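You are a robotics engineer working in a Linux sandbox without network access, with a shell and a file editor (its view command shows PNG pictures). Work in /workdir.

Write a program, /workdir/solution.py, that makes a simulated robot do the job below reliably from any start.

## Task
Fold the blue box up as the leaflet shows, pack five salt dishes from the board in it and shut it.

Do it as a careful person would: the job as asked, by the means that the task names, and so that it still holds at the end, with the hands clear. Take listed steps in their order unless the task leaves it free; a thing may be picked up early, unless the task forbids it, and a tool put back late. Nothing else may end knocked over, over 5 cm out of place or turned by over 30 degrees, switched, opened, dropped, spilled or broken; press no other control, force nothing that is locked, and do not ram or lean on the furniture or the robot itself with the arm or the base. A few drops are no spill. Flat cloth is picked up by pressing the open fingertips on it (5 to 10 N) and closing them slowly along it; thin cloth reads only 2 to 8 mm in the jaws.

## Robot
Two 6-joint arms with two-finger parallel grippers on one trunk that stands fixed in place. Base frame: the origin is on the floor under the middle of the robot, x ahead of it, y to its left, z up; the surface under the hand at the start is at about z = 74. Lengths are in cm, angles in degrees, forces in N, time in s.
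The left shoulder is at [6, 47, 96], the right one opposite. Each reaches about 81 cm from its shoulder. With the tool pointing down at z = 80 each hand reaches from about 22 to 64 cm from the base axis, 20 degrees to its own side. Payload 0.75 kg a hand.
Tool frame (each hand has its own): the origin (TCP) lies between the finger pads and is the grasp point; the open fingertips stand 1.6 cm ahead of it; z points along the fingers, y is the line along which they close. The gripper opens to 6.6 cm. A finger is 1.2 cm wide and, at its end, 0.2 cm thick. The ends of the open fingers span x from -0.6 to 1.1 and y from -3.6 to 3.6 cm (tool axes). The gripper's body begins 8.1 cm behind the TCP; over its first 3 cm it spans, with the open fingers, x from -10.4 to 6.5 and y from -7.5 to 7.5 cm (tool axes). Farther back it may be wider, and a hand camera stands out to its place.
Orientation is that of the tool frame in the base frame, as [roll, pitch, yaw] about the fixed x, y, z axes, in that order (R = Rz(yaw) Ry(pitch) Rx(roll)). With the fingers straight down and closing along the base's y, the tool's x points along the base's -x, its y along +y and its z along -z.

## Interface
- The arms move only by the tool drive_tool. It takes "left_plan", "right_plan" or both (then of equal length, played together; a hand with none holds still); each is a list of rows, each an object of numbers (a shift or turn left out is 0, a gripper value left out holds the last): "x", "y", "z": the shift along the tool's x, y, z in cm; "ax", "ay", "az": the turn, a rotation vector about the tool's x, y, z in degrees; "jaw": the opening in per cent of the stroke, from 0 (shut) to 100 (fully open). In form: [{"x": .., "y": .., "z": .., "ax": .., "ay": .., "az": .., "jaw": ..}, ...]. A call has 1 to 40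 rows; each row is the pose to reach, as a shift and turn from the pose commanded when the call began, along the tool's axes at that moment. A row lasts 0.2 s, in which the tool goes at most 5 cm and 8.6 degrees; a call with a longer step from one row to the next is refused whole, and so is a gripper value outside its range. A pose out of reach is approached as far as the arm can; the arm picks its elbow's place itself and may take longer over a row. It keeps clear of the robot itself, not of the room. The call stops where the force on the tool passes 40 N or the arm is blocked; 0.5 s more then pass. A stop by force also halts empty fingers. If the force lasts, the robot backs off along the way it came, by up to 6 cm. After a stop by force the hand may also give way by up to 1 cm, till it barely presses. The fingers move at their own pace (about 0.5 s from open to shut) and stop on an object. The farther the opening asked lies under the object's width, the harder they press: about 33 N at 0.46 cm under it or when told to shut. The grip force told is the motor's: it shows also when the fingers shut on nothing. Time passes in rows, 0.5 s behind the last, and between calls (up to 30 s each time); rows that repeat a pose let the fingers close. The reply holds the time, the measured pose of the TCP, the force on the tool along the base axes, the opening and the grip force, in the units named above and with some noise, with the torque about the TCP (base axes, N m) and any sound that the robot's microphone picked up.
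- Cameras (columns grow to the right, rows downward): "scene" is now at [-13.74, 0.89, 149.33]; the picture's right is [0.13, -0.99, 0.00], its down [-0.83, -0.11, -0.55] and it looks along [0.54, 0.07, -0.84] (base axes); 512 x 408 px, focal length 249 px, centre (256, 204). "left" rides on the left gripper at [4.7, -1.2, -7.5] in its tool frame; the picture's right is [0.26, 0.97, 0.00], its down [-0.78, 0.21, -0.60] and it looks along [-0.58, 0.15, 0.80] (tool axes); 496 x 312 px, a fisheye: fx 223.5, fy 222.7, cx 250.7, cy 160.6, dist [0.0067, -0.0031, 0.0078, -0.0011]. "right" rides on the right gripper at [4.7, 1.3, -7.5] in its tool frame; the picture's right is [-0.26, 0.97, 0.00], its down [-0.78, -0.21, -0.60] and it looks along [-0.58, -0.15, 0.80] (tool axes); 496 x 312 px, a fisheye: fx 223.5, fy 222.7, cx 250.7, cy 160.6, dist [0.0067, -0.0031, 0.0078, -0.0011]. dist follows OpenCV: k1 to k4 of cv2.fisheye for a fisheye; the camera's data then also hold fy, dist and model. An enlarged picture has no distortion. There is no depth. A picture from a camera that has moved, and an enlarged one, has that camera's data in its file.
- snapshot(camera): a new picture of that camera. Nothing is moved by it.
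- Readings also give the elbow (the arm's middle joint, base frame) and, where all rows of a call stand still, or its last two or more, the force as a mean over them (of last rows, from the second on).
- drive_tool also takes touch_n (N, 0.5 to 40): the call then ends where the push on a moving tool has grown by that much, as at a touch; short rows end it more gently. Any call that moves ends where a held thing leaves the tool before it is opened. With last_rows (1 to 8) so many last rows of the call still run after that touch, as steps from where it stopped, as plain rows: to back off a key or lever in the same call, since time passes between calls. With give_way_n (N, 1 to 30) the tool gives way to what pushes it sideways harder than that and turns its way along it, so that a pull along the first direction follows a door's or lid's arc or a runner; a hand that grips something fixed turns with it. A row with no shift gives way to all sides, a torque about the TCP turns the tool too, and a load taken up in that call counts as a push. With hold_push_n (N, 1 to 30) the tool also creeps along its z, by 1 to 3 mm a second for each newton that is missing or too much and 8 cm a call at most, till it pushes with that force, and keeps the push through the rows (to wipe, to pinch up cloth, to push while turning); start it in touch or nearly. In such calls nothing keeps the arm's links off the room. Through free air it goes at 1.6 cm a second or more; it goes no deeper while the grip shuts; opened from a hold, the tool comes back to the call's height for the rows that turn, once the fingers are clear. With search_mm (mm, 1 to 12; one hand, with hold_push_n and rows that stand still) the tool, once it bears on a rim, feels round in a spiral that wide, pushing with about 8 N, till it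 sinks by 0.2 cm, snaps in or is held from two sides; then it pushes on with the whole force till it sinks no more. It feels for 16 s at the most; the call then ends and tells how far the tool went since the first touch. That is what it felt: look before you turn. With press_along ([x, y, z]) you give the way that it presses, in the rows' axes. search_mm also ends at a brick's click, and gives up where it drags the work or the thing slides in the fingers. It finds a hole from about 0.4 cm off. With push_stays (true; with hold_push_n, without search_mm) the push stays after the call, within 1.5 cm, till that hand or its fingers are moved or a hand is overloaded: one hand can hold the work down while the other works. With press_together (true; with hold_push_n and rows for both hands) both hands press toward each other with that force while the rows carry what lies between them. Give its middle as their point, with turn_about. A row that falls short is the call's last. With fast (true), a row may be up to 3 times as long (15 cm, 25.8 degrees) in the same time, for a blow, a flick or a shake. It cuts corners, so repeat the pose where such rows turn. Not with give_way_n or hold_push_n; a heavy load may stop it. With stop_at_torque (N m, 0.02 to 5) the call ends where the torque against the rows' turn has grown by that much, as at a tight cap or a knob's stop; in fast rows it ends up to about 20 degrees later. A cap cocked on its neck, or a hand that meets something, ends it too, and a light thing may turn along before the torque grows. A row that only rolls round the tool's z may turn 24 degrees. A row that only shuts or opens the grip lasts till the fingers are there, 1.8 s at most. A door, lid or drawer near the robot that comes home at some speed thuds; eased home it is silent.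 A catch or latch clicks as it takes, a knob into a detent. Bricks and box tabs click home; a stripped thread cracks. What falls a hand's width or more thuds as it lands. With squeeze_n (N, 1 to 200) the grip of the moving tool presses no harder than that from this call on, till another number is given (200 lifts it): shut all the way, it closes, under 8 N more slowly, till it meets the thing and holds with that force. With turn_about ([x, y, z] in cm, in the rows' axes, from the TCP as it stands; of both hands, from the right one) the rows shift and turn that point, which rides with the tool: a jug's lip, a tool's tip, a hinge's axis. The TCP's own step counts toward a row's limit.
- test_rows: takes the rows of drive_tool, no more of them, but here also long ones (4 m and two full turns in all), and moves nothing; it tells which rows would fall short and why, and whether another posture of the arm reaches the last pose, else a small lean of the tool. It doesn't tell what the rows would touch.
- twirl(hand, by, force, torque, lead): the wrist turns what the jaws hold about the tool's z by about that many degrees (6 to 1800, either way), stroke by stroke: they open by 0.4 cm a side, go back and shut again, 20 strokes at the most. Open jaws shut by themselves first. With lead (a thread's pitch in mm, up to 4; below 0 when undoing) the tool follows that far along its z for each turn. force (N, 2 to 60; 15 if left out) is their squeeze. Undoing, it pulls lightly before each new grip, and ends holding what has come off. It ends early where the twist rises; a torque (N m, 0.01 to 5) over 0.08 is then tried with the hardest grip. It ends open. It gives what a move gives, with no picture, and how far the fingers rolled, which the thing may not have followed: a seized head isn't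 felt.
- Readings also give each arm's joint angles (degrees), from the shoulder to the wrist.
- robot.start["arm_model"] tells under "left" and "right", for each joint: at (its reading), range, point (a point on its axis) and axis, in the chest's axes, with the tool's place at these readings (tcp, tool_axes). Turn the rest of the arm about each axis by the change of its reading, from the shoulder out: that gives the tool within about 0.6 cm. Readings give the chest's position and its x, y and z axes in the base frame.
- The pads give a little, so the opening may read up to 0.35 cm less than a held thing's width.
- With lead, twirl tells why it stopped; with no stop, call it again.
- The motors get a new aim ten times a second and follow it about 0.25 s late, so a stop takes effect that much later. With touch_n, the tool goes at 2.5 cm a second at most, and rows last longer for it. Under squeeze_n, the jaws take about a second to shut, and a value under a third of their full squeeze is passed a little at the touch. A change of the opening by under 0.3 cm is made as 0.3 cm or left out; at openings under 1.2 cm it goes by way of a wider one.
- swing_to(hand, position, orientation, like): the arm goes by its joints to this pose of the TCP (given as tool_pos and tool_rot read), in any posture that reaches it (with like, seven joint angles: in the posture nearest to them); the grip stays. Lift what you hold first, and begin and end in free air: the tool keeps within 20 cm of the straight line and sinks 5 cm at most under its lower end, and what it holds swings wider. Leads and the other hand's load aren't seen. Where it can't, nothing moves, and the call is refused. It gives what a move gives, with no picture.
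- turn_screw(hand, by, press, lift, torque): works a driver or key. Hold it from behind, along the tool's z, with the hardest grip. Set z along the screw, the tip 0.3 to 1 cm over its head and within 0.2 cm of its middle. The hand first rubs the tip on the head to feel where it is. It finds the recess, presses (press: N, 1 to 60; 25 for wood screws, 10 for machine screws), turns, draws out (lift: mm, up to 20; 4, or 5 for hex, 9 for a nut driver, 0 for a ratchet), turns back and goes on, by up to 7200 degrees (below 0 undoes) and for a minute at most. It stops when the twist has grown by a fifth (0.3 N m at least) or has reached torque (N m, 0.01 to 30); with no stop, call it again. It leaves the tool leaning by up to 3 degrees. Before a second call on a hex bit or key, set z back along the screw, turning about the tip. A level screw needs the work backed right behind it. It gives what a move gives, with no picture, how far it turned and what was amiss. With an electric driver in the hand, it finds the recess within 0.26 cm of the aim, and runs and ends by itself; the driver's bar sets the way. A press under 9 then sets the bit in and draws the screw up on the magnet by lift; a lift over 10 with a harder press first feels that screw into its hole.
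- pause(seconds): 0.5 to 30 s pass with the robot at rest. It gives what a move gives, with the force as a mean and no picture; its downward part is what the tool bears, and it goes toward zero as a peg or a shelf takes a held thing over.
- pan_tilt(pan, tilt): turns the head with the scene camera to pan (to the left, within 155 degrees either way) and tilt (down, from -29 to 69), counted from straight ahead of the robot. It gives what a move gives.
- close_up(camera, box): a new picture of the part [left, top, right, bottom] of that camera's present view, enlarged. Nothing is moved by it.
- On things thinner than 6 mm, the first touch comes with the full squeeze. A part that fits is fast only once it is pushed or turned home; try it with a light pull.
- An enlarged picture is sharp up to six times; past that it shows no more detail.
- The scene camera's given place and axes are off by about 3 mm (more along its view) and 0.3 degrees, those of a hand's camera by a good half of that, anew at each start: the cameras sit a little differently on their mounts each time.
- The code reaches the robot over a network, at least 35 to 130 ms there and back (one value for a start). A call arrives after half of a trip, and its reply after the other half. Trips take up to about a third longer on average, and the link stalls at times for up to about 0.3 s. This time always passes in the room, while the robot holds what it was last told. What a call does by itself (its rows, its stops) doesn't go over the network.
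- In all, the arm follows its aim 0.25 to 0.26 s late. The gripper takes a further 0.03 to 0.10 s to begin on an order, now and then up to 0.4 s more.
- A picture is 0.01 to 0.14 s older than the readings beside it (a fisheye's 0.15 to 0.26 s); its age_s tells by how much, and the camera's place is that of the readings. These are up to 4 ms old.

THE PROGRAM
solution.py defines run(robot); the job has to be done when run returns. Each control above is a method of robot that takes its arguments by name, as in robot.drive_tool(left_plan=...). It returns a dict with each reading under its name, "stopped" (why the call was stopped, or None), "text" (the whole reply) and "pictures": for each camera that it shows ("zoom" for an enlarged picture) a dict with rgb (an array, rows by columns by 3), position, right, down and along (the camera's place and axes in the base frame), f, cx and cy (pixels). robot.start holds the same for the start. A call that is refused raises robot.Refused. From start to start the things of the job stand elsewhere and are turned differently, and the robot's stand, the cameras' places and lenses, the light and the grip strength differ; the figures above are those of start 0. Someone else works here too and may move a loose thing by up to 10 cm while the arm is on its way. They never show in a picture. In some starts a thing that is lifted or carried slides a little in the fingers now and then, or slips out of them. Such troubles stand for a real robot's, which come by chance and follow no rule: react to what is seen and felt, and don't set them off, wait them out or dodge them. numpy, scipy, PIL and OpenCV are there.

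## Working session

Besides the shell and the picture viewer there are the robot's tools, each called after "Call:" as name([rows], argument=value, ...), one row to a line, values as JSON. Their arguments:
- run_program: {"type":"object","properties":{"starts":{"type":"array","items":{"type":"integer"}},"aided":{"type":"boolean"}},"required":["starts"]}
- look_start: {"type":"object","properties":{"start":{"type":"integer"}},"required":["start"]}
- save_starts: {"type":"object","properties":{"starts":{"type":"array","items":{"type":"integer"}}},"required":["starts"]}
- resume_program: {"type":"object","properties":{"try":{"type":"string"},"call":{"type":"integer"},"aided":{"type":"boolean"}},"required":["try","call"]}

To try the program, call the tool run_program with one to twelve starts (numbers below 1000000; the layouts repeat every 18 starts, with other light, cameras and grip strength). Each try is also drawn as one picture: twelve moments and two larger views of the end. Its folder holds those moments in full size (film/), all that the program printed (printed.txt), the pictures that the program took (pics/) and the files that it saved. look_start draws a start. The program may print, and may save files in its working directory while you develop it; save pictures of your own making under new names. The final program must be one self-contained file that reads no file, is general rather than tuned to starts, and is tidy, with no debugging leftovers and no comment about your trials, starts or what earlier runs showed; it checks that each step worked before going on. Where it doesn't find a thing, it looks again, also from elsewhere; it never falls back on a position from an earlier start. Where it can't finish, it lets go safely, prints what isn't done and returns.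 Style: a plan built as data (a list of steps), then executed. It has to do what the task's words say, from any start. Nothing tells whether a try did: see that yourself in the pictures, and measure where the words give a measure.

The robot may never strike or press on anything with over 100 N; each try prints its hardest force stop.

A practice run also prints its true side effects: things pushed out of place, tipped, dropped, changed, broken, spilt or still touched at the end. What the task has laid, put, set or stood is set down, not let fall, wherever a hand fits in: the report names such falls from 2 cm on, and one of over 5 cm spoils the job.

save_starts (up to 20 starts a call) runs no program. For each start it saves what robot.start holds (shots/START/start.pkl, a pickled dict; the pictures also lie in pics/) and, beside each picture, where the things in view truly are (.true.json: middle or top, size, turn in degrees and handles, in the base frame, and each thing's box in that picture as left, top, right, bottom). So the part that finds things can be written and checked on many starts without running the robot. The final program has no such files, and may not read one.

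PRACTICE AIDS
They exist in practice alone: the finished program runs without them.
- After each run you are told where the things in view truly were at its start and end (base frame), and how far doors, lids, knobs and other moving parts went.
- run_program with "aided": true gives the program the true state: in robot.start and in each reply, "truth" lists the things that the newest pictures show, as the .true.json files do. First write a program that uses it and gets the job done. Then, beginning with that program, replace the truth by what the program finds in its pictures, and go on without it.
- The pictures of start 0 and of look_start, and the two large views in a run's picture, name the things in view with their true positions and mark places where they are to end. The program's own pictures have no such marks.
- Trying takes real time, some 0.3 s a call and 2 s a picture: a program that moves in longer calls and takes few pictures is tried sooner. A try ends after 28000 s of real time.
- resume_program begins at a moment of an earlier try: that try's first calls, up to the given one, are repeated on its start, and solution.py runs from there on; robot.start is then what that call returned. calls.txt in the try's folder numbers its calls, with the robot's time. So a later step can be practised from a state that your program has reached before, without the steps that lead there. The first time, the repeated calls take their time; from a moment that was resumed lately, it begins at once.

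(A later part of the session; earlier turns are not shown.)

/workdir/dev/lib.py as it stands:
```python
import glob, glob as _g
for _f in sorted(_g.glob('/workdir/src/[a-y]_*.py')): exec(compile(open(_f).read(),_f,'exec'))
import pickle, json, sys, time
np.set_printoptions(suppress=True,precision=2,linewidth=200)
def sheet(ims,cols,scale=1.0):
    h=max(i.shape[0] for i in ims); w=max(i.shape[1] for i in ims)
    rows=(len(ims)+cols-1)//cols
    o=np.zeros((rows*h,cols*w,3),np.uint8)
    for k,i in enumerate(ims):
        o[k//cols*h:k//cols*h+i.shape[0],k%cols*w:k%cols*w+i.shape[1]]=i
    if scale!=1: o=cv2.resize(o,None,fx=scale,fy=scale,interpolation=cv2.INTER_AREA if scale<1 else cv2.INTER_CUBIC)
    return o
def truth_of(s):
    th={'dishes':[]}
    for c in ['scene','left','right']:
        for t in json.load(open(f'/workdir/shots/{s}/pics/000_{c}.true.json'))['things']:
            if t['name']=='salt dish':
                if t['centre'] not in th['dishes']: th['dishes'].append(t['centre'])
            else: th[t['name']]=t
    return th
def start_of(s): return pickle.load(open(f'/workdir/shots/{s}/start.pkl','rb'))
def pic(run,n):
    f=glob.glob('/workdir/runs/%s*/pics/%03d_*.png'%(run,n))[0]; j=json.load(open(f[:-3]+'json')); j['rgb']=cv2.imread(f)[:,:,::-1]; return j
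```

```bash
cd /workdir; cat src/i_plan.py src/f_bench.py; cat dev/show.sh dev/res.py
```

```text
# ---------------------------------------------------------------- the plan

FLAT_PLACE = Place(vec(34.0, -17.0, 0), vec(2, 2, 9), 1.6)
OPEN_PLACE = Place(vec(35.0, -17.0, 2), vec(2, 2, 9), 1.6)
FRONT_PLACE = Place(vec(35.8, -15.0, 8), vec(1, 3, 6), 1.0)
BACK_PLACE = Place(vec(35.5, -20.5, -66), vec(2, 3, 4), 1.5)
LID_PLACE = Place(vec(35.5, -13.5, -88), vec(1.5, 2, 6), 1.5)
PACK_PLACE = Place(vec(35.5, -14.0, -88), vec(1.5, 2, 6), 1.5)

# What a step is called, where the box must be for it, what does it, the angles it should leave, the measures it must,
# how often it is tried again, and whether it is done even when the job has been given up.
Step = namedtuple("Step", "name place action expect need tries tidying", defaults=({}, {}, 4, False))


def side_step(side):
    return Step(f"stand the {side} side wall up", OPEN_PLACE, ("fold_side", side),
                {side + " side": 96, side + " front ear": -44, side + " back ear": -44}, {side + " side": (84, 115)})


def ear_step(side, end):
    name = f"{side} {end} ear"
    return Step(f"turn the {name} in", OPEN_PLACE, ("fold_ear", side, end), {name: 84, side + " side": 91}, {name: (79, 115)})


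def wing_step(side):
    name = side + " wing"
    return Step(f"fold the lid's {name}", LID_PLACE, ("fold_wing", side), {name: 89}, {name: (83, 115)})


PLAN = [
    Step("push the board aside", None, ("push_board", "right", "board_aside"), need={"board_aside": (0, 2)}, tries=2),
    Step("lift the right side wall's edge", FLAT_PLACE, ("peel_side",), {"right side": 20}, {"right side": (11, 115)}),
    Step("raise the right side wall", FLAT_PLACE, ("fold_side", "right", 105, 3), {"right side": 58}, {"right side": (42, 115)}),
    Step("start the left side wall's crease", OPEN_PLACE, ("crease_by_lever", "left side"), {"left side": 20}, {"left side": (11, 115)}),
    side_step("left"),
    side_step("right"),
    ear_step("right", "back"),
    ear_step("right", "front"),
    ear_step("left", "back"),
    ear_step("left", "front"),
    Step("start the front wall's crease", FRONT_PLACE, ("crease_by_lever", "front"), {"front": 21}, {"front": (11, 100)}),
    Step("raise the front wall", FRONT_PLACE, ("raise_front",), {"front": 48}, {"front": (38, 100)}),
    Step("roll the inner wall into its slots", FRONT_PLACE, ("roll_front",), dict(front=90, top=82, inner=98),
         dict(front=(84, 100), inner=(70, 115))),
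    Step("start the back wall's crease", FRONT_PLACE, ("crease_back",), {"back": 17}, {"back": (9, 100)}),
    Step("raise the back wall", BACK_PLACE, ("raise_back",), dict(back=46, lid=33), dict(back=(32, 100), lid=(25, 70))),
    wing_step("right"),
    wing_step("left"),
    Step("fold the lid's flap", LID_PLACE, ("fold_tuck",), dict(back=31, lid=32, tuck=67), {"tuck": (48, 85)}),
    *[Step(f"pack dish {count}", PACK_PLACE, ("pack_dish",), need={"dishes": (count, DISH_COUNT)}, tries=6)
      for count in range(1, DISH_COUNT + 1)],
    Step("shut the lid", PACK_PLACE, ("shut_lid",), dict(back=88, lid=93, tuck=86), dict(back=(82, 96), lid=(85, 102))),
    Step("push the board back", None, ("push_board", "left", "board_back"), need={"board_back": (0, 1)}, tidying=True),
]


class Job(Packer):
    """Carries the plan out."""

    place = None

    def measure(self, name):
        if name in self.box.angles:
            return self.box.angles[name]
        return len(self.packed) if name == "dishes" else np.linalg.norm(getattr(self, name)())

    def meets(self, need):
        return all(low <= self.measure(name) <= high for name, (low, high) in need.items())

    def bring_to(self, place, leeway):
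        """Move the box to the best free place, unless it lies within some centimetres of it."""
        standing = self.box.angles["right side"] > 40
        for _ in range(3 if place else 0):
            poses = self.way_to(place, standing)
            distance, angle = apart(self.box.pose, poses[-1])
            if distance < leeway and angle < 3.5 * leeway:
                return
            (self.carry if standing else self.drag)(poses)
            self.look()
            leeway = 2.0

    def carry_out(self, step):
        leeway, reason = 2.0 if step.place is not self.place else 4.0, "it does not stay as it should"
        self.place, self.caution = step.place, 0.0
        for _ in range(step.tries + 1):
            if self.meets(step.need):
                return
            try:
                self.bring_to(step.place, leeway)
                getattr(self, step.action[0])(*step.action[1:])
            except (Moved, Cramped) as trouble:
                leeway, reason = 0.7, trouble
                self.note("trouble", trouble)
                continue
            except Blocked as trouble:
                reason, self.caution = trouble, self.caution + 0.3
                self.note("trouble", trouble)
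                for side in reversed(SIDES):
                    self.retreat(side)
            self.look(step.expect)
            if "dishes" in step.need:
                self.count_dishes()
        if not self.meets(step.need):
            raise Trouble(reason)

    def attempt(self, name, action, *arguments):
        """Whether something could be done; if not, the hands let go and the reason is told."""
        try:
            action(*arguments)
            return True
        except (Trouble, self.robot.Refused) as trouble:
            print(f"Could not {name}: {trouble}.")
        for side in reversed(SIDES):
            with suppress(Trouble, self.robot.Refused):
                self.retreat(side)
        return False

    def work_through(self, plan):
        """Do the steps in their order. Once one has failed, only tidy up, and tell what is left."""
        if not (self.attempt("find the box", self.find_blank_and_calibrate) and self.attempt("find the dishes", self.survey)):
            return print("Nothing is done.")
        undone = []
        for step in plan:
            if (undone and not step.tidying) or not self.attempt(step.name, self.carry_out, step):
                undone.append(step.name)
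        self.attempt("take the hands away", self.park_both)
        print("Not done: " + "; ".join(undone) if undone else "The box is folded, packed and shut.")


def run(robot):
    Job(robot).work_through(PLAN)
# ---------------------------------------------------------------- the work bench

# A piece of work for one hand: the ways in, through the work and out again, and the panels that it may touch.
Stroke = namedtuple("Stroke", "enter work leave touched")
ROOMY = 1.0         # a posture with this clearance is taken without a further search


def all_ways(stroke):
    return stroke.enter + stroke.work + stroke.leave


def flipped(stroke, turn):
    """The same stroke with the hand turned about its fingers."""
    def flip(ways):
        return [way._replace(pose=way.pose @ frame(rot_z(turn))) for way in ways]

    return Stroke(flip(stroke.enter), flip(stroke.work), flip(stroke.leave), stroke.touched)


class Moved(Trouble):
    """A thing is no longer where the step was planned for."""


class Cramped(Trouble):
    """A hand has no room for its work where the box is now."""


class Bench(Watcher):
    """Hands that find their way among the things on the table."""

    def __init__(self, robot):
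        super().__init__(robot)
        self.holding = dict.fromkeys(SIDES)     # the way at which a hand presses on the card
        self.caution = 0.0                      # further room that is wanted after a move was blocked

    def here(self, side):
        arm = self.arms[side]
        return Way(arm.tip(arm.goal), arm.opening)

    def room(self, side, ways, other=None, touched=(), needed=-np.inf):
        return clearance(self.arms[side], ways, self.table, self.things, other, touched, needed)

    def choose(self, side, make, variants, other=None, enough=ROOMY, least=-0.3):
        """The first variant whose stroke has room enough, else the one with the most."""
        best = (least, None)
        for variant in variants:
            stroke = make(*variant)
            room = self.room(side, all_ways(stroke), other, stroke.touched, best[0])
            if room > best[0]:
                best = room, variant
            if room >= min(enough + self.caution, AMPLE):
                break
        if best[1] is None:
            raise Cramped(f"the {side} hand has no room for its work")
        self.note(side, make.__name__, best)
        return best[1]

    def above(self, way, height=7.0):
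        """The same way with the lower fingertip lifted to a height over the table."""
        lowest = way.pose[2, 3] - abs(way.pose[2, 1]) * way.gap / 2
        return Way(shifted(way.pose, max(1.0, self.table + height - lowest) * Z_AXIS), way.gap, box=way.box)

    def route(self, side, goal):
        """The roomiest of some routes through the air, with its clearance."""
        arm, start = self.arms[side], self.here(side)
        q0, q1 = arm.goal, arm.joints_for(goal.pose)
        other = arm_cloud(self.arms[OTHER[side]], [self.here(OTHER[side])])
        count = int(max(apart(start.pose, goal.pose)[0] / 2.5, np.abs(q1 - q0).max() / 8)) + 3
        best = (-np.inf, None)
        for lift, straight in product((0, 4, 9, 15), (1, 0)):
            ways = []
            for t in np.linspace(0, 1, count + 1)[1:]:
                pose = arm.tip(q0 + t * (q1 - q0))
                line = start.pose[:3, 3] + t * (goal.pose[:3, 3] - start.pose[:3, 3])
                rise = lift * min(1, 4 * t, 4 - 4 * t) * Z_AXIS
                ways.append(Way(shifted(pose, straight * (line - pose[:3, 3]) + rise), goal.gap, box=self.box))
            room = self.room(side, ways[:-1], other, needed=best[0])
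            if room > best[0]:
                best = room, ways
            if room >= ROOMY:
                break
        return best

    def travel(self, side, goal):
        self.let_go(side)
        room, ways = self.route(side, goal)
        if room < 0.3 and not self.holding[OTHER[side]]:
            self.park(OTHER[side])
            room, ways = self.route(side, goal)
        if room < -0.3:
            raise Cramped(f"the {side} hand finds no way through")
        self.go(side, ways, speed=14)

    def box_stays(self):
        """Look again; tells whether the box is still where the plan took it to be."""
        planned = self.box.pose
        self.look()
        distance, angle = apart(planned, self.box.pose)
        return distance < 1.2 and angle < 5

    def approach(self, side, goal):
        self.travel(side, goal)
        if not self.box_stays():
            raise Moved("the box keeps moving")

    def park(self, side):
        """Take a hand out of the way, and out of the scene camera's view of the box."""
        s = SIGN[side]
        goal = Way(frame(hand(-30 * s), (36, 48 * s, self.table + 17)), self.arms[side].opening)
        if apart(self.here(side).pose, goal.pose)[0] > 1:
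            self.let_go(side)
            self.go(side, self.route(side, goal)[1], speed=14)

    def park_both(self):
        for side in reversed(SIDES):
            self.park(side)

    # -------------------------------------------- holding the card down

    def pressing(self, x, y, heading, lean, bank, gap, boxes, touched, z=CARD):
        """Fingertips on the card that lies on the table, while the box takes the given shapes."""
        pose = frame(self.box.hand(heading, lean, bank), self.box.at(x, y, z))
        pose = shifted(pose, (pose[2, 3] - apply(pose, hand_points(gap))[:, 2].min()) * Z_AXIS)
        down = Way(pose, gap, box=self.box)
        return Stroke([self.above(down), self.above(down, z + 1.0)], [down._replace(box=box) for box in boxes], [], touched)

    def press(self, side, stroke, force):
        other = arm_cloud(self.arms[OTHER[side]], [self.here(OTHER[side])])
        if self.room(side, [way._replace(box=None) for way in stroke.enter], other) < ROOMY:
            self.park(OTHER[side])
        self.approach(side, stroke.enter[0])
        self.go(side, stroke.enter[1:], settle=1)
        down = stroke.work[0]
        self.go(side, [down, Way(down.pose, down.gap, -force * Z_AXIS)], speed=2, mode=PRESSING)
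        self.holding[side] = stroke

    def let_go(self, side):
        stroke, self.holding[side] = self.holding[side], None
        if stroke:
            self.go(side, stroke.enter[::-1], speed=12, mode=PRESSING)

    def bearing(self, side, point):
        """The way from an arm's shoulder to a point, in degrees from the box's x."""
        way = (point - self.arms[side].shoulder) @ self.box.pose[:3, :3]
        return np.degrees(np.arctan2(way[1], way[0]))

    def hold_for(self, worker, stroke, spots, panels=(), force=15.0):
        """Let the other hand hold the card down at the first of the spots that leaves room for the stroke."""
        side, touched = OTHER[worker], ("floor", *panels)
        other = arm_cloud(self.arms[worker], all_ways(stroke)[::2] + stroke.work[-1:])
        boxes = [way.box for way in stroke.work[::-4]]
        now = self.holding[side]
        if now and now.touched == touched and min(
                np.linalg.norm(now.work[0].pose[:3, 3] - self.box.at(*spot, CARD)) for spot in spots) < 1.5:
            if self.room(side, [now.work[0]._replace(box=box) for box in boxes], other, touched) >= 0.7 * ROOMY:
                return

        def holder(gap, spot, turn, lean):
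            return self.pressing(*spot, self.bearing(side, self.box.at(*spot, 0)) + turn, lean, 0, gap, boxes, touched)

        variant = self.choose(side, holder, product((STROKE, 3.5), spots, (0, 25, -25, 50, -50), (12, 24, 30, 36, 42, 0)), other)
        self.let_go(worker)
        self.press(side, holder(*variant), force)

    # -------------------------------------------- folding with one finger

    def finger_way(self, box, name, spot, R, which, gap=STROKE, off=0.0):
        """One finger at a panel's outer face, or `off` from it, and above the table."""
        pose = shifted(touching(box, name, spot, R, which, gap), -off * box.frames()[name][:3, 2])
        lowest = apply(pose, finger(which, gap)[:14])[:, 2].min()
        return Way(shifted(pose, max(0.0, self.table + 0.2 - lowest) * Z_AXIS), gap, box=box)

    def begin(self, side, make, variant, speed=10.0):
        """Bring a hand to the start of its work, by a last look from close above it."""
        self.approach(side, make(*variant).enter[0])
        stroke = make(*variant)
        self.go(side, stroke.enter, speed=speed, settle=1)
        return stroke

    def pinch(self, side, way):
        self.go(side, [way], mode=PRESSING, dwell=2)
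        if self.arms[side].gap < 0.08:
            raise Blocked("the fingers shut on nothing")

    def perform(self, side, make, variant, wait, speed=4.0):
        stroke = self.begin(side, make, variant)
        if stroke.work[0].gap == 0:
            self.pinch(side, stroke.work[0])
        self.go(side, stroke.work, speed=speed, mode=LOADED)
        self.wait(wait)
        self.check(side)
        self.go(side, stroke.leave, speed=8, mode=LOADED)

    def retreat(self, side):
        """Let go of whatever a hand has, and draw it back along its fingers and up."""
        if self.holding[side]:
            return self.let_go(side)
        arm = self.arms[side]
        now = Way(arm.tip(), min(STROKE, arm.gap + 1.2))
        arm.goal = arm.joints
        back = Way(now.pose @ frame(p=(0, 0, -4)), now.gap)
        ways = [way for way in (now, back, self.above(back, 12)) if self.room(side, [way]) > -0.5]
        self.go(side, ways or [now], speed=6, mode=PRESSING)
show () 
{ 
    echo "== $1 step $2";
    awk -v a="^$2\\\\." -v b="^$(($2+1))\\\\." '$0~a{f=1} $0~b{f=0} f' runs/$1/detail.txt | grep -v "take \|put " | tr -s ' ' | tr '\n' '|' | cut -c1-${3:-1200};
    echo
}
"""res.py RUNPREFIX STEP [LAST]: a stub that resumes any start of that run at that step (found by the robot's pose)"""
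import sys
run,k=sys.argv[1],int(sys.argv[2]); last=int(sys.argv[3]) if len(sys.argv)>3 else k
extra=sys.argv[4] if len(sys.argv)>4 else 'pass'
open('/workdir/solution.py','w').write(f'''import sys; sys.path.insert(0,'/workdir/dev')
from h2 import *
def run(robot):
    best=None
    for f in glob.glob('/workdir/runs/{run}*/s{k:02d}.pkl'):
        o,n=pickle.load(open(f,'rb'))
        e=sum(np.abs(np.delete(vec(*robot.start[s+"_joint angles"]),2)-o['arms'][s].joints).sum() for s in SIDES)
        if best is None or e<best[0]: best=e,f.split('/')[-2]
    g=load(robot,best[1]+'/s{k:02d}'); g.held=True; print('from',best[1],round(best[0],1))
    {extra}
    try:
        for st in PLAN[{k}:{last}+1]:
            if not g.attempt(st.name,g.carry_out,st): print('FAILED',st.name); break
    except Exception: print(traceback.format_exc()[-900:])
''')
import glob,pickle,re
for f in sorted(glob.glob(f'/workdir/runs/{run}*/log.txt')):
    m=re.search(rf'^{k}\.\w+ c(\d+)',open(f).read(),re.M)
    if m: print(f.split('/')[-2],m.group(1))
```

```bash
cd /workdir; ls runs/102_start52 | head -40; sed -n '/^12\./,/^13\./p' runs/102_start52/detail.txt | head -90 | cut -c1-200; cat dev/log.py; cat dev/h2.py
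```

```text
calls.txt
d0050.pkl
d0056.pkl
d0059.pkl
d0064.pkl
d0076.pkl
d0078.pkl
d0088.pkl
d0092.pkl
d0098.pkl
d0100.pkl
d0105.pkl
d0119.pkl
d0121.pkl
d0126.pkl
d0137.pkl
d0141.pkl
d0146.pkl
d0157.pkl
d0160.pkl
d0165.pkl
d0177.pkl
d0179.pkl
d0191.pkl
d0194.pkl
d0205.pkl
d0209.pkl
d0219.pkl
d0222.pkl
d0230.pkl
d0233.pkl
d0243.pkl
d0245.pkl
d0254.pkl
d0256.pkl
d0263.pkl
d0266.pkl
d0271.pkl
d0285.pkl
d0287.pkl
12.roll_front c301
   right roll 1.0 [-8.0, 5]
   left holder 0.9 [3.5, [4.5, 6.0], -50, 36]
  NOTE 343 r6 r held
  NOTE 345 r4 r held
  [352] front=52 top=56 inner=41 ERR inner 18/41 top 79/56
   right roll 0.5 [-8.0, 5]
  NOTE 362 r2 r force
  NOTE 364 r3 r force
  NOTE 366 r4 r force
   trouble the right hand meets too much force
  [374] (31.8 -10.3 -3) 
   trouble the right hand has no room for its work
   right slide 1.5 [0, 0]
   right roll 0.6 [-8.0, 5]
   left holder 0.9 [6.6, [4.5, 6.0], -25, 42]
  [386]  ERR inner 19/41
  [391]  ERR inner 19/41 top 77/56
  NOTE 399 r2 r force
  NOTE 401 r3 r force
  [441] (30.6 -11.1 -7) inner=46 ERR inner 21/46
   right slide 1.5 [0, 0]
  [445]  ERR inner 21/45 top 76/56
   right roll 0.4 [-8.0, 5]
   left holder 0.9 [6.6, [4.5, 6.0], -25, 42]
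  [454]  ERR inner 21/45
  [459]  ERR inner 21/45 top 76/56
  NOTE 465 r1 r force
  NOTE 467 r2 r force
  NOTE 469 r4 r force
   trouble the right hand meets too much force
  [477] (31.8 -11.0 -2)  ERR inner 39/46
Could not roll the inner wall into its slots: the right hand meets too much force.
Not done: roll the inner wall into its slots; start the back wall's crease; raise the back wall; fold the lid's right wing; fold the lid's left wing; fold the lid's flap; pack dish 1; pack dish 2; pac
cpu 57 of 90
import sys,glob
for r in [r for a in sys.argv[1:] or [sorted(glob.glob('/workdir/runs/*'))[-1].split('/')[-1][:3]] for r in sorted(glob.glob('/workdir/runs/'+(a if '_' in a else a+'*')))]:
    print(r.split('/')[-1])
    t=open(r+'/log.txt').read().replace('\n   ',' | ').replace('\n  ',' | '); import re; t=re.sub(r'Not done: ([^;]*);.*',r'ND \1',t); t=re.sub(r' +',' ',t).replace('\n',' '); print(t if len(t)<3000 else t[:2400]+' ...... '+t[-500:])
exec(open('/workdir/dev/lib.py').read())
import builtins,os,traceback
_log=open('log.txt','w')
_det=open('detail.txt','w')
def detail(*a): builtins.print(*a,file=_det,flush=True)
def print(*a,**k): builtins.print(*a,file=_log,flush=True); detail(*a)
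def things(r):
    T=r.get('truth') or []; return T['things'] if isinstance(T,dict) else T
class Counted:
    def __init__(s,robot,n=0): s.r=robot;s.n=n;s.start=robot.start;s.Refused=robot.Refused;s.T={};s.pics=[];s.dishes=[]
    def __getattr__(s,k):
        f=getattr(s.r,k)
        def call(**kw):
            s.n+=1; r=s.last=f(**kw)
            if k in('snapshot','close_up'):
                s.T.update({t['name']:t for t in things(r)}); s.dishes=[t for t in things(r) if t['name']=='salt dish']
            extra=[l.replace('heard: ','')[:60] for l in r['text'].split('\n') if k in('drive_tool','pause') and not l.startswith(("time_s","left_","right_","chest","head","left joints","right joints","stops so far","stopped in"))]
            if extra or r['stopped']: print('  NOTE',s.n,re.sub(r'stopped in row (\d+) \((\w)\w+ hand\): the (\w+).*',r'r\1 \2 \3',r['stopped'] or '')[:40],*extra)
            return r
        return call
TN={'front wall':'front','wall top':'top','inner wall':'inner','back wall':'back','left lid wing':'left wing','right lid wing':'right wing','lid flap':'tuck'}
def short(n): return ''.join(w[0] for w in n.split()) if ' ' in n else n
def where(g,b=None): b=b or g.box; return '(%.1f %.1f %.0f)'%(*b.pose[:2,3],rotvec(b.pose[:3,:3])[2])
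def true_angles(T): return {TN.get(n[9:],n[9:]):t['now'] for n,t in T.items() if 'now' in t and n.startswith('blue box')}
def true_pose(T,table):
    P=[];Q=[]
    for n,t in T.items():
        loc={'':(0,0),'left side':(0,HALF_Y),'right side':(0,-HALF_Y),'front':(-HALF_X,0),'back':(HALF_X,0)}.get(TN.get(n[9:],n[9:])) if n.startswith('blue box') else None
        if loc is not None: P.append(loc); Q.append((t.get('pivot') or t['centre'])[:2])
    if len(P)<2: return None
    P=np.array(P,float);Q=np.array(Q);a=P-P.mean(0);b=Q-Q.mean(0)
    R=rot_z(np.degrees(np.arctan2((a[:,0]*b[:,1]-a[:,1]*b[:,0]).sum(),(a*b).sum()))); p=Q.mean(0)-R[:2,:2]@P.mean(0)
    return frame(R,(*p,table))
def pack_view(v): return dict(rgb=v.rgb,f=v.focal[0],fy=v.focal[1],cx=v.centre[0],cy=v.centre[1],model='fisheye' if v.dist is not None else None,dist=v.dist),v.pose
_k=[0]
class Dev(Job):
    cheat=False; verbose=False; record=True; held=False; mag=3.5; focus=(2,0,2); stepname=''
    def note(s,*w):
        if 1:
            (print if s.verbose or w[0] not in SIDES+('calibrated','landed','gap','lower') or w[0] in SIDES and w[2][0]<0.35 else detail)('  ',*[('%.1f %s'%(x[0],[v if isinstance(v,str) else np.round(v,1).tolist() if not (isinstance(v,tuple) and isinstance(v[0],str)) else v for v in x[1]]) if isinstance(x,tuple) else x) for x in w])
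    def save(s,name=None):
        d={k:v for k,v in s.__dict__.items() if k not in ('robot','scene','cheat','verbose','held','record','focus','mag') and not callable(v)}
        d['scene_packed']=(dict(pack_view(s.scene)[0],rgb=np.zeros(s.scene.rgb.shape[:2]+(0,))),s.scene.pose)
        pickle.dump((d,s.robot.n),open((name or 'c%d'%s.robot.n)+'.pkl','wb'))
    def changes(s,A):
        t=' '.join('%s=%.0f'%(short(n),A[n]) for n in CREASES if n in A and abs(A[n]-s.shown.get(n,0))>2.5)
        s.shown.update({n:A[n] for n in A if abs(A[n]-s.shown.get(n,0))>2.5}); return t
    def peek(s,tag='',side=None,cam=None):
        s.robot.T={}; v=s.zoom(s.box.at(*s.focus)[None],57/s.mag/1.0*0.9)
        if cam: v=s.hand_view(cam)
        _k[0]+=1; im=v.rgb[:,:,::-1].copy(); cv2.putText(im,'[%d] %s'%(s.robot.n,tag),(5,20),0,0.6,(0,0,255),2); cv2.imwrite('p%03d.png'%_k[0],im)
        shown,s.shown=s.shown,getattr(s,'dshown',{}); txt='  [%d] p%d %s %s'%(s.robot.n,_k[0],tag,s.changes(true_angles(s.robot.T))); s.dshown,s.shown=s.shown,shown
        if s.robot.T.get('blue box',{}).get('tilt',0)>2: txt+=' TILT %d'%s.robot.T['blue box']['tilt']
        if side: a=s.arms[side]; txt+=' tip %s F %s gap %.2f'%(apply(inverse(s.box.pose),a.tip()[:3,3]),a.force.round(),a.gap)
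        (detail if tag=='held' else print)(txt)
    def check(s,side):
        if s.held: s.peek('held',side=side)
    def track_box(s,views,expect,far):
        T=s.robot.T; prior=s.box; A=true_angles(T); pose=true_pose(T,s.table); mine=None
        if pose is not None:
            if not hasattr(s,'fudge'): s.fudge=s.box.pose[:2,3]-pose[:2,3]
            pose[:2,3]+=s.fudge
        s.known={**getattr(s,'known',prior.angles),**(expect or {}),**A}; true=Box(prior.pose if pose is None else pose,s.known); npiv=sum('blue box'+n in T for n in ('',' left side',' right side',' front wall',' back wall'))
        if s.record:
            pickle.dump(dict(views=[pack_view(v) for v in views],prior=(prior.pose,prior.angles),expect=expect,true=(true.pose,true.angles),known=list(A),T=T,step=s.stepname,
                hands=[(a.tip(),a.gap,a.limbs(a.joints+a.offset)) for a in s.arms.values()],things=(s.board,s.leaflet,s.loose,s.packed)),open('d%04d.pkl'%s.robot.n,'wb'))
        err=''; ok=0
        if s.cheat: s.box=true
        else:
            t0=time.process_time(); ok=super().track_box(views,expect,far); s.cpu=getattr(s,'cpu',0)+time.process_time()-t0
            if T:
                d,a=apart(s.box.pose,true.pose)
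                err=' '.join((['pose %.2f %.1f'%(d,a)] if npiv>2 and (d>0.5 or a>1.5) else [])+['%s %.0f/%.0f'%(short(n),s.box.angles[n],A[n]) for n in A if abs(s.box.angles[n]-A[n])>6 and (n in expect or abs(s.box.angles[n]-A[n])>10)])
                key=re.sub(r'[-\d./ ]','',err); err=' ERR '+err if err and key!=getattr(s,'errkey','') else ''; s.errkey=key
        show=true if npiv>2 else s.box
        d,a=apart(prior.pose,show.pose); txt=(where(s,show)+' ' if d>0.5 or a>2.5 else '')+s.changes(A if T else s.box.angles)+err
        if T.get('blue box',{}).get('tilt',0)>2: txt+=' TILT %d'%T['blue box']['tilt']
        if ok>10: txt+=' MISFIT %d'%ok
        if txt: print('  [%d]'%s.robot.n,txt)
        return ok
    def look(s,expect=None):
        s.robot.T={}; super().look(expect)
    def carry_out(s,step):
        s.stepname=step.name
        if not s.meets(step.need): s.save('s%02d'%PLAN.index(step)); print('%d.%s c%d'%(PLAN.index(step),step.action[0],s.robot.n))
        super().carry_out(step)
    def count_dishes(s):
        super().count_dishes(); true=np.array([t['centre'][:2] for t in s.robot.dishes]).reshape(-1,2)
        mine=np.array([d[:2] for d in s.loose]+[s.box.at(*d)[:2] for d in s.packed]).reshape(-1,2)
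        err=cdist(mine,true-0+getattr(s,'fudge',0)).min(1).round(1) if len(true) and len(mine) else ''
        txt='   dishes %d+%d %s'%(len(s.loose),len(s.packed),'err %.1f'%max(err) if len(err) and max(err)>0.6 else '')
        if txt[:20]!=getattr(s,'dtxt',''): print(txt)
        s.dtxt=txt[:20]
    def push_board(s,*a):
        w=getattr(s,a[1])(); super().push_board(*a); t=s.robot.T.get('board',{}); print('   wished',w[:2].round(1),'board',s.board[:2,3].round(1),rotvec(s.board[:3,:3])[2].round(),'true',t.get('centre','')[:2],t.get('yaw'))
    def survey(s):
        super().survey(); print('   box',where(s),'board',s.board[:2,3],rotvec(s.board[:3,:3])[2].round(),'leaflet',s.leaflet[:2,3],rotvec(s.leaflet[:3,:3])[2].round(),len(s.loose))
def load(robot,path,cls=None):
    g=(cls or Dev).__new__(cls or Dev)
    o,n=pickle.load(open(_g.glob('/workdir/runs/%s*/%s.pkl'%tuple(path.split('/')))[0],'rb'))
    p,pose=o.pop('scene_packed'); g.scene=View(dict(p,rgb=np.zeros(p['rgb'].shape[:2]+(3,),np.uint8)),pose)
    g.__dict__.update(o); g.robot=Counted(robot,n); g.shown=dict(g.box.angles)
    return g
def fresh(robot,cls=None):
    c=Counted(robot); g=(cls or Dev)(c); g.shown={}; return g
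```

```bash
cd /workdir; cat src/b_arm.py src/e_rig.py src/c_box.py src/c_hand.py
```

```text
# ---------------------------------------------------------------- the arms

SIDES = ("left", "right")
SIGN = {"left": 1, "right": -1}
UPPER_ARM, FOREARM, WRIST_TO_TCP = vec(6, 0, 30), 30.0, 19.97
JOINT_LOW, JOINT_HIGH = vec(-172, -100, 6, -172, -100, -172), vec(172, 68, 172, 172, 122, 172)
TIP = frame(p=(0.25, 0, 1.6))       # midway between the fingertips, in the tool frame
STROKE = 6.6
STICTION = vec(0.14, 1.2, 0.4, 0.12, 0.27, 0.15)        # by how much a moving joint trails its aim
STIFFNESS = vec(75, 460, 400, 135, 65, 18)              # of the joints, N cm per degree


def read_pose(reply, side):
    R = Rotation.from_euler("xyz", reply[side + "_tool_rot"], degrees=True).as_matrix()
    return frame(R, reply[side + "_tool_pos"])


def camera_frame(picture):
    axes = np.c_[picture["right"], picture["down"], picture["along"]]
    return frame(Rotation.from_matrix(axes).as_matrix(), picture["position"])


class Arm:
    """One arm: its kinematics, what it was last told, and the errors of its readings."""

    def __init__(self, side, start):
        self.side, self.spin = side, -SIGN[side]
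        self.shoulder = vec(*start["arm_model"][side]["point"][1]) + np.round(start["chest position"], 1)
        self.command = read_pose(start, side)
        self.camera = inverse(self.command) @ camera_frame(start["pictures"][side])
        self.offset = np.zeros(6)       # true joint angles less the readings
        self.mount = np.zeros(6)        # true place of the hand camera on its mount
        self.bias = np.zeros(6)         # further lead that the joints need, whichever way they move
        self.drag = np.zeros(6)         # and the part of it that changes with the way
        self.sense = np.zeros(6)        # the way each joint moved last
        self.read(start)
        self.goal = self.joints         # the readings it was last sent to
        self.push = np.zeros(3)         # the force it was last told to exert
        self.opening = self.gap         # the opening it was last told

    def read(self, reply):
        self.joints = np.delete(vec(*reply[self.side + "_joint angles"]), 2)
        finer = self.solve(read_pose(reply, self.side), self.joints)
        if finer is not None and np.abs(finer - self.joints).max() < 1.0:
            self.joints = finer
        self.gap = reply[self.side + "_finger_gap"]
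        self.force = vec(*reply[self.side + "_contact_force"])

    def links(self, q):
        """Elbow, wrist and tool frame at joint angles q."""
        R = rot_z(self.spin * q[0]) @ rot_y(q[1])
        elbow = self.shoulder + R @ UPPER_ARM
        R = R @ rot_y(q[2]) @ rot_z(self.spin * q[3])
        wrist = elbow + FOREARM * R[:, 2]
        R = R @ rot_y(q[4]) @ rot_z(self.spin * q[5])
        return elbow, wrist, frame(R, wrist + WRIST_TO_TCP * R[:, 2])

    def tool(self, q):
        return self.links(q)[2]

    def solve(self, T, near=None):
        """Joint angles for a tool frame, or None where it is out of reach."""
        w = T[:3, 3] - WRIST_TO_TCP * T[:3, 2] - self.shoulder
        a, b, d = np.linalg.norm(UPPER_ARM), FOREARM, np.linalg.norm(w)
        if not abs(a - b) < d < a + b:
            return None
        heading, crank = np.degrees(np.arctan2(w[1], w[0])), np.degrees(np.arctan2(UPPER_ARM[0], UPPER_ARM[2]))
        lift = np.degrees(np.arctan2(np.hypot(w[0], w[1]), w[2]) - np.arccos((a * a + d * d - b * b) / (2 * a * d))) - crank
        bend = 180 - np.degrees(np.arccos((a * a + b * b - d * d) / (2 * a * b))) + crank
        M = (rot_z(heading) @ rot_y(lift + bend)).T @ T[:3, :3]
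        roll, pitch, twist = np.degrees([np.arctan2(M[1, 2], M[0, 2]), np.arccos(np.clip(M[2, 2], -1, 1)),
                                         np.arctan2(M[2, 1], -M[2, 0])])
        if near is not None and abs(wrap(self.spin * roll - near[3])) > 90:
            roll, pitch, twist = roll + 180, -pitch, twist + 180
        return vec(self.spin * heading, lift, bend, wrap(self.spin * roll), pitch, wrap(self.spin * twist))

    def tip(self, q=None):
        """The true frame of the fingertips."""
        return self.tool((self.joints if q is None else q) + self.offset) @ TIP

    def joints_for(self, tip, near=None):
        """The readings at which the fingertips truly are in this frame."""
        q = self.solve(tip @ inverse(TIP), near)
        return None if q is None else q - self.offset

    def eye(self, q):
        """The true frame of the hand camera at the readings q."""
        return self.tool(q + self.offset) @ self.camera @ nudge(self.mount)

    def limbs(self, q):
        """Points along the forearm."""
        elbow, wrist, _ = self.links(q)
        return np.linspace(wrist, elbow, 9)

    def ease(self, q):
        """How far the arm is from its limits and its singular postures; 0 at the limit, 1 or more when at ease."""
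        span = np.linalg.norm(self.links(q)[1] - self.shoulder)
        return min((59 - span) / 2, (span - 18) / 4, (q[4] - 10) / 6, (q - JOINT_LOW).min() / 4,
                   (JOINT_HIGH - q).min() / 4)

    def resign(self):
        """Take the present posture as the one that was asked for."""
        self.command, self.sense = self.tool(self.joints), np.zeros(6)

    def give(self, q, force):
        """By how much the aims must lead for the fingertips to push with this force."""
        if not np.any(force):
            return np.zeros(6)
        slope = np.array([self.tip(q + d)[:3, 3] - self.tip(q - d)[:3, 3] for d in 0.5 * np.eye(6)])
        return np.degrees(slope @ force) / STIFFNESS

    def lead(self, q):
        """By how much the aims must lead against friction and sag; the shoulder's share grows with the reach."""
        reach = np.linalg.norm((self.links(q)[1] - self.shoulder)[:2]) - 45
        shoulder = (0.019 * self.sense[1] - 0.027) * reach - 0.35
        return self.sense * (STICTION + self.drag) + self.bias + vec(0, shoulder, 0, 0, 0, 0)

    def aims(self, path, forces):
        """Motor aims along a path of readings."""
        aims, turned = [], self.joints
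        for q, force in zip(path, forces):
            step = q - turned
            moves = (step * self.sense > 0) | (np.abs(step) > 0.08)
            self.sense = np.where(moves, np.sign(step), self.sense)
            turned = np.where(moves, q, turned)
            aims.append(q + self.lead(q) + self.give(q, force))
        self.goal = path[-1]
        return aims

    def learn(self, before, joints):
        """Take up what is left between goal and reading, in the given joints."""
        left = np.clip(self.goal - self.joints, -1.0, 1.0)
        telling = (np.abs(self.joints - before) > 0.1) | (left * self.sense > 0)
        left = left * telling * joints
        self.bias += 0.5 * left
        self.drag = np.clip(self.drag + 0.2 * left * self.sense, -0.5 * STICTION, 0.5 * STICTION)


def hand(heading, lean=0.0, bank=0.0):
    """Fingers down, the hand camera looking toward `heading`; the fingertips lead that way by `lean`
    and to its left by `bank`."""
    return rot_z(heading) @ rot_y(-lean) @ rot((bank, 0, 0)) @ np.diag([-1.0, 1, -1])


# ---------------------------------------------------------------- moving

FREE, LOADED, PRESSING = np.ones(6), vec(0, 1, 1, 0, 0, 0), np.zeros(6)     # the joints that correct their aims
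ROW_KEYS = ("x", "y", "z", "ax", "ay", "az")
OTHER = {"left": "right", "right": "left"}

# A place on a hand's way: the fingertips' frame, the opening, the push, and the box's shape at that moment.
Way = namedtuple("Way", "pose gap force box", defaults=(np.zeros(3), None))


class Blocked(Trouble):
    """A move was stopped on its way."""


def plan_rows(arm, aims, gaps):
    """The rows for these aims, long steps split, and for each row the aim that it leads to."""
    rows, index, last = [], [], arm.command
    for k, (q, gap) in enumerate(zip(aims, gaps)):
        pose = arm.tool(q)
        distance, angle = apart(last, pose)
        count = int(max(distance / 4.7, angle / 8.2)) + 1
        for part in range(1, count + 1):
            step = inverse(arm.command) @ blend(last, pose, part / count)
            rows.append(dict(zip(ROW_KEYS, map(float, np.r_[step[:3, 3], rotvec(step[:3, :3])])),
                             jaw=float(np.clip(100 * gap / STROKE, 0, 100))))
            index.append(k)
        last = pose
    return rows, index


class Rig:
    """Both arms, moved one at a time along tracks of (readings, opening, push)."""

    def __init__(self, robot):
        self.robot = robot
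        self.arms = {side: Arm(side, robot.start) for side in SIDES}
        self.heard, self.slipped = "", False

    def take(self, reply):
        for arm in self.arms.values():
            arm.read(reply)
        self.heard += "".join(re.findall(r"heard:(.*)", reply["text"]))

    def wait(self, seconds):
        self.take(self.robot.pause(seconds=seconds))

    def drive(self, side, track, mode):
        """One call. Returns the number of the track's points that were reached."""
        arm = self.arms[side]
        path, gaps, forces = zip(*track)
        aims, before = arm.aims(path, forces), arm.joints
        rows, index = plan_rows(arm, aims, gaps)
        reply = self.robot.drive_tool(**{side + "_plan": rows})
        self.take(reply)
        short = re.search(r"out of reach.*?row (\d+)", reply["text"])
        if not reply["stopped"] and not short:
            arm.command, arm.opening, arm.push = arm.tool(aims[-1]), gaps[-1], forces[-1]
            arm.strain = aims[-1] - arm.joints - arm.lead(arm.goal)
            arm.learn(before, mode)
            return len(track)
        self.slipped = "left the tool" in (reply["stopped"] or "")
        row = short or re.search(r"row (\d+)", reply["stopped"])
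        last = index[min(int(row.group(1)), len(index)) - 1] if row else len(track) - 1
        arm.goal, arm.opening, arm.push = arm.joints, gaps[last], np.zeros(3)
        arm.command = arm.tool(arm.joints + arm.lead(arm.joints))
        if reply["stopped"]:
            for each in self.arms.values():
                each.resign()
        if short:
            raise Blocked(f"the {side} hand cannot reach its way")
        return int(np.argmin([apart(arm.tip(q), arm.tip())[0] for q in path[:last + 1]]))

    def play(self, side, track, mode, stops=2):
        """Follow a track; after a stop by force the other hand takes up its work again and the rest goes slower."""
        while track:
            done = self.drive(side, track[:34], mode)
            stopped, track = done < len(track[:34]), track[done:]
            if stopped:
                other = self.arms[OTHER[side]]
                self.drive(OTHER[side], [(other.goal, other.opening, share * other.push) for share in (0.3, 0.7, 1)],
                           PRESSING)
                stops -= 0.3 if self.slipped else 1
                if stops < 0:
                    raise Blocked(f"the {side} hand meets too much force")
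            if stopped and not self.slipped:
                starts = [self.arms[side].goal] + [point[0] for point in track]
                track = [(q, *point[1:]) for start, point in zip(starts, track)
                         for q in ((start + point[0]) / 2, point[0])]

    def track(self, side, ways, speed):
        arm = self.arms[side]
        last, q, track = Way(arm.tip(arm.goal), arm.opening, arm.push), arm.goal, []
        for way in ways:
            distance, angle = apart(last.pose, way.pose)
            seconds = max(distance / speed, angle / 25, abs(way.gap - last.gap) / 8,
                          np.linalg.norm(way.force - last.force) / 20)
            for t in np.linspace(0, 1, max(1, int(np.ceil(seconds / 0.2))) + 1)[1:]:
                q = arm.joints_for(blend(last.pose, way.pose, t))
                if q is None:
                    raise Blocked(f"the {side} hand cannot reach its way")
                track.append((q, last.gap + t * (way.gap - last.gap), last.force + t * (way.force - last.force)))
            last = way
        return track

    def go(self, side, ways, speed=10.0, mode=FREE, settle=0, dwell=0):
        """Move straight from way to way; returns by how much the fingertips miss the last one."""
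        arm, track = self.arms[side], self.track(side, ways, speed)
        self.play(side, track + track[-1:] * dwell, mode)
        for _ in range(settle):
            if apart(arm.tip(), ways[-1].pose)[0] > 0.1:
                self.play(side, track[-1:], mode)
        return arm.tip()[:3, 3] - ways[-1].pose[:3, 3]


# ---------------------------------------------------------------- keeping clear

PLATE_EDGE, PLATE_TOP = 17.5, 83.3      # the plate that the arms stand on
AMPLE = 1.5                             # clearance that counts as enough


def arm_cloud(arm, ways):
    """What an arm takes up along its ways: points of the hand and of the forearm's axis."""
    return (np.concatenate([apply(way.pose, hand_points(way.gap)) for way in ways]),
            np.concatenate([arm.limbs(arm.joints_for(way.pose)) for way in ways]))


def clearance(arm, ways, table, things, other=None, touched=(), needed=-np.inf):
    """The least room that an arm has along its ways, in cm, its ease counted in; ends early once below `needed`.
    `things` are points to keep off, `other` is the other arm's cloud; the fingers may meet the `touched` panels."""
    least = AMPLE
    postures = [arm.joints_for(way.pose) for way in ways]
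    if any(q is None for q in postures):
        return -np.inf
    least = min(least, AMPLE * min(arm.ease(q) for q in postures))
    for way, q in zip(ways, postures):
        if least < needed:
            break
        limbs, points = arm.limbs(q), apply(way.pose, hand_points(way.gap))
        middle = apply(way.pose, (0, 0, -10))
        true_and_read = np.r_[points, apply(arm.tool(q) @ TIP, hand_points(way.gap))]
        rooms = [np.maximum(true_and_read[:, 0] - PLATE_EDGE, true_and_read[:, 2] - PLATE_TOP).min() - 0.7,
                 points[-len(BODY):, 2].min() - table]
        cloud = things if other is None else np.r_[things, other[0]]
        near = cloud[np.linalg.norm(cloud - middle, axis=1) < 16]
        if len(near):
            rooms.append(np.min(hand_distance(way.pose, way.gap, near)))
        if other is not None:
            rooms.append(np.min(hand_distance(way.pose, way.gap, other[1])) - LINK_RADIUS)
            rooms.append(cdist(limbs, other[1]).min() - 2 * LINK_RADIUS)
        rooms.append(cdist(limbs, cloud[::3]).min() - LINK_RADIUS)
        if way.box is not None:
            card, meant = way.box.points(touched)
            fingers, body = hand_distance(way.pose, way.gap, card)
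            rooms += [body.min(), fingers[~meant].min() + (0.0 if not touched else 0.2 if "floor" == touched[0] else 1.0)]
        least = min(least, *rooms)
    return least


# ---------------------------------------------------------------- the box
# Box axes: x from the front wall to the lid, y to the left, z up; the origin is on the table under the floor's middle.

CARD = 0.27
HALF_X, HALF_Y, WALL = 6.14, 13.15, 3.95
EAR_X, FRONT_EAR_END, BACK_EAR_END = 5.85, 10.78, 10.45
SIDE_TOP, TOP_END, INNER_END, TAB_END = 17.0, 10.7, 14.37, 14.67
LID_END, LID_Y, TUCK_END, WING_END = 21.25, 12.72, 24.35, 15.75
BEND_X = HALF_X + WALL


def mirrored(half):
    return half + [(x, -y) for x, y in reversed(half)]


def make_panels():
    """name: (parent, point on the crease, axis of the fold, outline on the flat blank)"""
    panels = {
        "floor": (None, (0, 0), (0, 1), mirrored([(-HALF_X, HALF_Y), (HALF_X, HALF_Y)])),
        "front": ("floor", (-HALF_X, 0), (0, 1), mirrored([(-BEND_X, HALF_Y), (-HALF_X, HALF_Y)])),
        "top": ("front", (-BEND_X, 0), (0, 1), mirrored([(-TOP_END, 12.8), (-BEND_X, 12.8)])),
        "inner": ("top", (-TOP_END, 0), (0, 1), mirrored([(-INNER_END, 5.45), (-TAB_END, 5.6), (-TAB_END, 8.8),
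                                                          (-INNER_END, 8.95), (-INNER_END, 12.5), (-TOP_END, 12.8)])),
        "back": ("floor", (HALF_X, 0), (0, -1), mirrored([(HALF_X, HALF_Y), (BEND_X, HALF_Y)])),
        "lid": ("back", (BEND_X, 0), (0, -1), mirrored([(BEND_X, LID_Y), (LID_END, LID_Y)])),
        "tuck": ("lid", (LID_END, 0), (0, -1), mirrored([(LID_END, 12.15), (TUCK_END, 11.0)])),
    }
    for side, s in SIGN.items():
        for name, parent, point, axis, outline in (
                ("side", "floor", (0, HALF_Y), (s, 0),
                 [(-EAR_X, HALF_Y), (-EAR_X, SIDE_TOP), (EAR_X, SIDE_TOP), (EAR_X, HALF_Y)]),
                ("front ear", side + " side", (-EAR_X, 15), (0, 1),
                 [(-EAR_X, 13.45), (-FRONT_EAR_END, 13.45), (-FRONT_EAR_END, 15.8), (-8.95, 16.8), (-EAR_X, 16.8)]),
                ("back ear", side + " side", (EAR_X, 15), (0, -1),
                 [(EAR_X, 16.8), (8.5, 16.8), (BACK_EAR_END, 15.8), (BACK_EAR_END, 13.45), (EAR_X, 13.45)]),
                ("wing", "lid", (15, LID_Y), (s, 0),
                 [(10.65, LID_Y), (10.75, 13.3), (11.2, 13.95), (12.2, 14.8), (13.95, WING_END), (19.45, WING_END),
                  (20.6, LID_Y)])):
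            panels[side + " " + name] = (parent, (point[0], s * point[1]), axis, [(x, s * y) for x, y in outline][::s])
    return panels


PANELS = make_panels()
CREASES = list(PANELS)[1:]
GRID = 20


def panel_masks():
    masks = np.zeros((len(PANELS), 44 * GRID, 38 * GRID), np.uint8)
    for mask, (_, _, _, outline) in zip(masks, PANELS.values()):
        corners = (np.array(outline) + (17, 19)) * GRID - 0.5
        cv2.fillPoly(mask, [np.round(corners[:, ::-1] * 16).astype(np.int32)], 1, shift=4)
    return masks.astype(bool)


PANEL_MASKS = panel_masks()


def on_panel(name, points):
    """Which of these points of the flat blank lie within a panel's outline."""
    mask = PANEL_MASKS[list(PANELS).index(name)]
    cell = np.floor(np.clip((points[:, :2] + (17, 19)) * GRID, 0, np.array(mask.shape) - 1)).astype(int)
    return mask[cell[:, 0], cell[:, 1]]


def panel_points(name):
    """Points along a panel's outline and across its face."""
    corners = np.c_[PANELS[name][3], np.full(len(PANELS[name][3]), CARD / 2)]
    rim = [np.linspace(a, b, int(np.linalg.norm(b - a) / 0.7) + 1, endpoint=False)
           for a, b in zip(corners, np.roll(corners, -1, 0))]
    grid = np.array(list(product(np.arange(-15, 25, 1.3), np.arange(-16.9, 17, 1.3), [CARD / 2])))
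    return np.concatenate(rim + [grid[on_panel(name, grid)]])


PANEL_POINTS = {name: panel_points(name) for name in PANELS}


class Box:
    """Where the box lies and how far each crease is folded."""

    def __init__(self, pose, angles=None):
        self.pose = pose
        self.angles = dict(angles or dict.fromkeys(CREASES, 0.0))

    def folded(self, angles):
        return Box(self.pose, {**self.angles, **angles})

    def frames(self):
        """For each panel, the frame that takes it from the flat blank to the room."""
        frames = {"floor": self.pose}
        for name in CREASES:
            parent, point, axis, _ = PANELS[name]
            frames[name] = frames[parent] @ about(vec(*point, CARD / 2), self.angles[name] * vec(*axis, 0))
        return frames

    def stack(self):
        return np.array(list(self.frames().values()))

    def at(self, *point):
        return apply(self.pose, point)

    def hand(self, heading, lean=0.0, bank=0.0):
        return self.pose[:3, :3] @ hand(heading, lean, bank)

    def tipped(self, name, angle):
        """The box turned about one of the floor's creases, with that panel left lying on the table."""
        _, point, axis, _ = PANELS[name]
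        turn = about(vec(*point, CARD / 2), -angle * vec(*axis, 0))
        return Box(self.pose @ turn, {**self.angles, name: angle})

    def points(self, skip=()):
        """Points of all panels, and which of them belong to the panels in `skip`."""
        frames = self.frames()
        return (np.concatenate([apply(frames[name], p) for name, p in PANEL_POINTS.items()]),
                np.concatenate([np.full(len(p), name in skip) for name, p in PANEL_POINTS.items()]))


# ---------------------------------------------------------------- the hand's shape, in the fingertips' frame

def finger_section(depth, count):
    """Points across the finger on the +y side, its inner face at y = 0."""
    return [(x, y, -depth) for x in np.linspace(-0.5 - 0.37 * depth, 0.5 + 0.21 * depth, count)
            for y in (0.096 * depth, 0.15 + 0.42 * depth)]


def block(x0, x1, y0, y1, z0, z1, spacing=1.4):
    """Points on the faces of a block."""
    low, high = vec(x0, y0, z0), vec(x1, y1, z1)
    axes = [np.linspace(a, b, int(np.ceil((b - a) / spacing)) + 1) for a, b in zip(low, high)]
    points = np.stack(np.meshgrid(*axes), -1).reshape(-1, 3)
    return points[((points == low) | (points == high)).any(1)]


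def planes(points):
    return np.unique(ConvexHull(points).equations.round(6), axis=0)


def outside(solid, points):
    """How far the points are at least from a convex solid; negative inside it."""
    return (points @ solid[:, :3].T + solid[:, 3]).max(1)


FINGER = np.concatenate([finger_section(depth, 7) for depth in np.arange(0, 7, 0.12)])
FINGER_COARSE = np.concatenate([finger_section(depth, 3) for depth in np.linspace(0, 8.8, 9)])
BODY_PARTS = [block(-4, 2.6, -7.5, 7.5, -11.4, -8.8), block(2.6, 6.2, -2.8, 2.8, -11, -8.6),
              block(-11.6, -2.5, -2.2, 2.2, -15.3, -11), block(-2.8, 2.8, -3.2, 3.2, -22, -11.4, 2.0)]
BODY = np.concatenate(BODY_PARTS)
FINGER_SOLID, BODY_SOLIDS = planes(FINGER_COARSE), [planes(part) for part in BODY_PARTS]
LINK_RADIUS = 3.2


def finger(which, gap, points=FINGER):
    return (points + vec(0, gap / 2, 0)) * vec(1, which, 1)


def hand_points(gap):
    return np.r_[finger(1, gap, FINGER_COARSE), finger(-1, gap, FINGER_COARSE), BODY]


def hand_distance(pose, gap, points):
    """How far each point is from the fingers and from the rest of a hand."""
    local = apply(inverse(pose), points)
    body = np.min([outside(solid, local) for solid in BODY_SOLIDS], 0)
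    local[:, 1] = np.abs(local[:, 1]) - gap / 2
    return outside(FINGER_SOLID, local), body


def touching(box, name, spot, R, which, gap, face=-1):
    """The frame of the fingertips at which one finger, its tip over a spot of a panel, just touches the panel's
    outer (-1) or inner (1) face. R is the hand's orientation in the room."""
    panel = box.frames()[name]
    local = inverse(panel) @ frame(R)
    local[:3, 3] = vec(*spot, 0) - local[:3, 1] * which * gap / 2
    points = apply(local, finger(which, gap))
    nearest = (face * points[on_panel(name, points), 2]).min()
    local[2, 3] += (1 + face) * CARD / 2 - face * nearest
    return panel @ local
```

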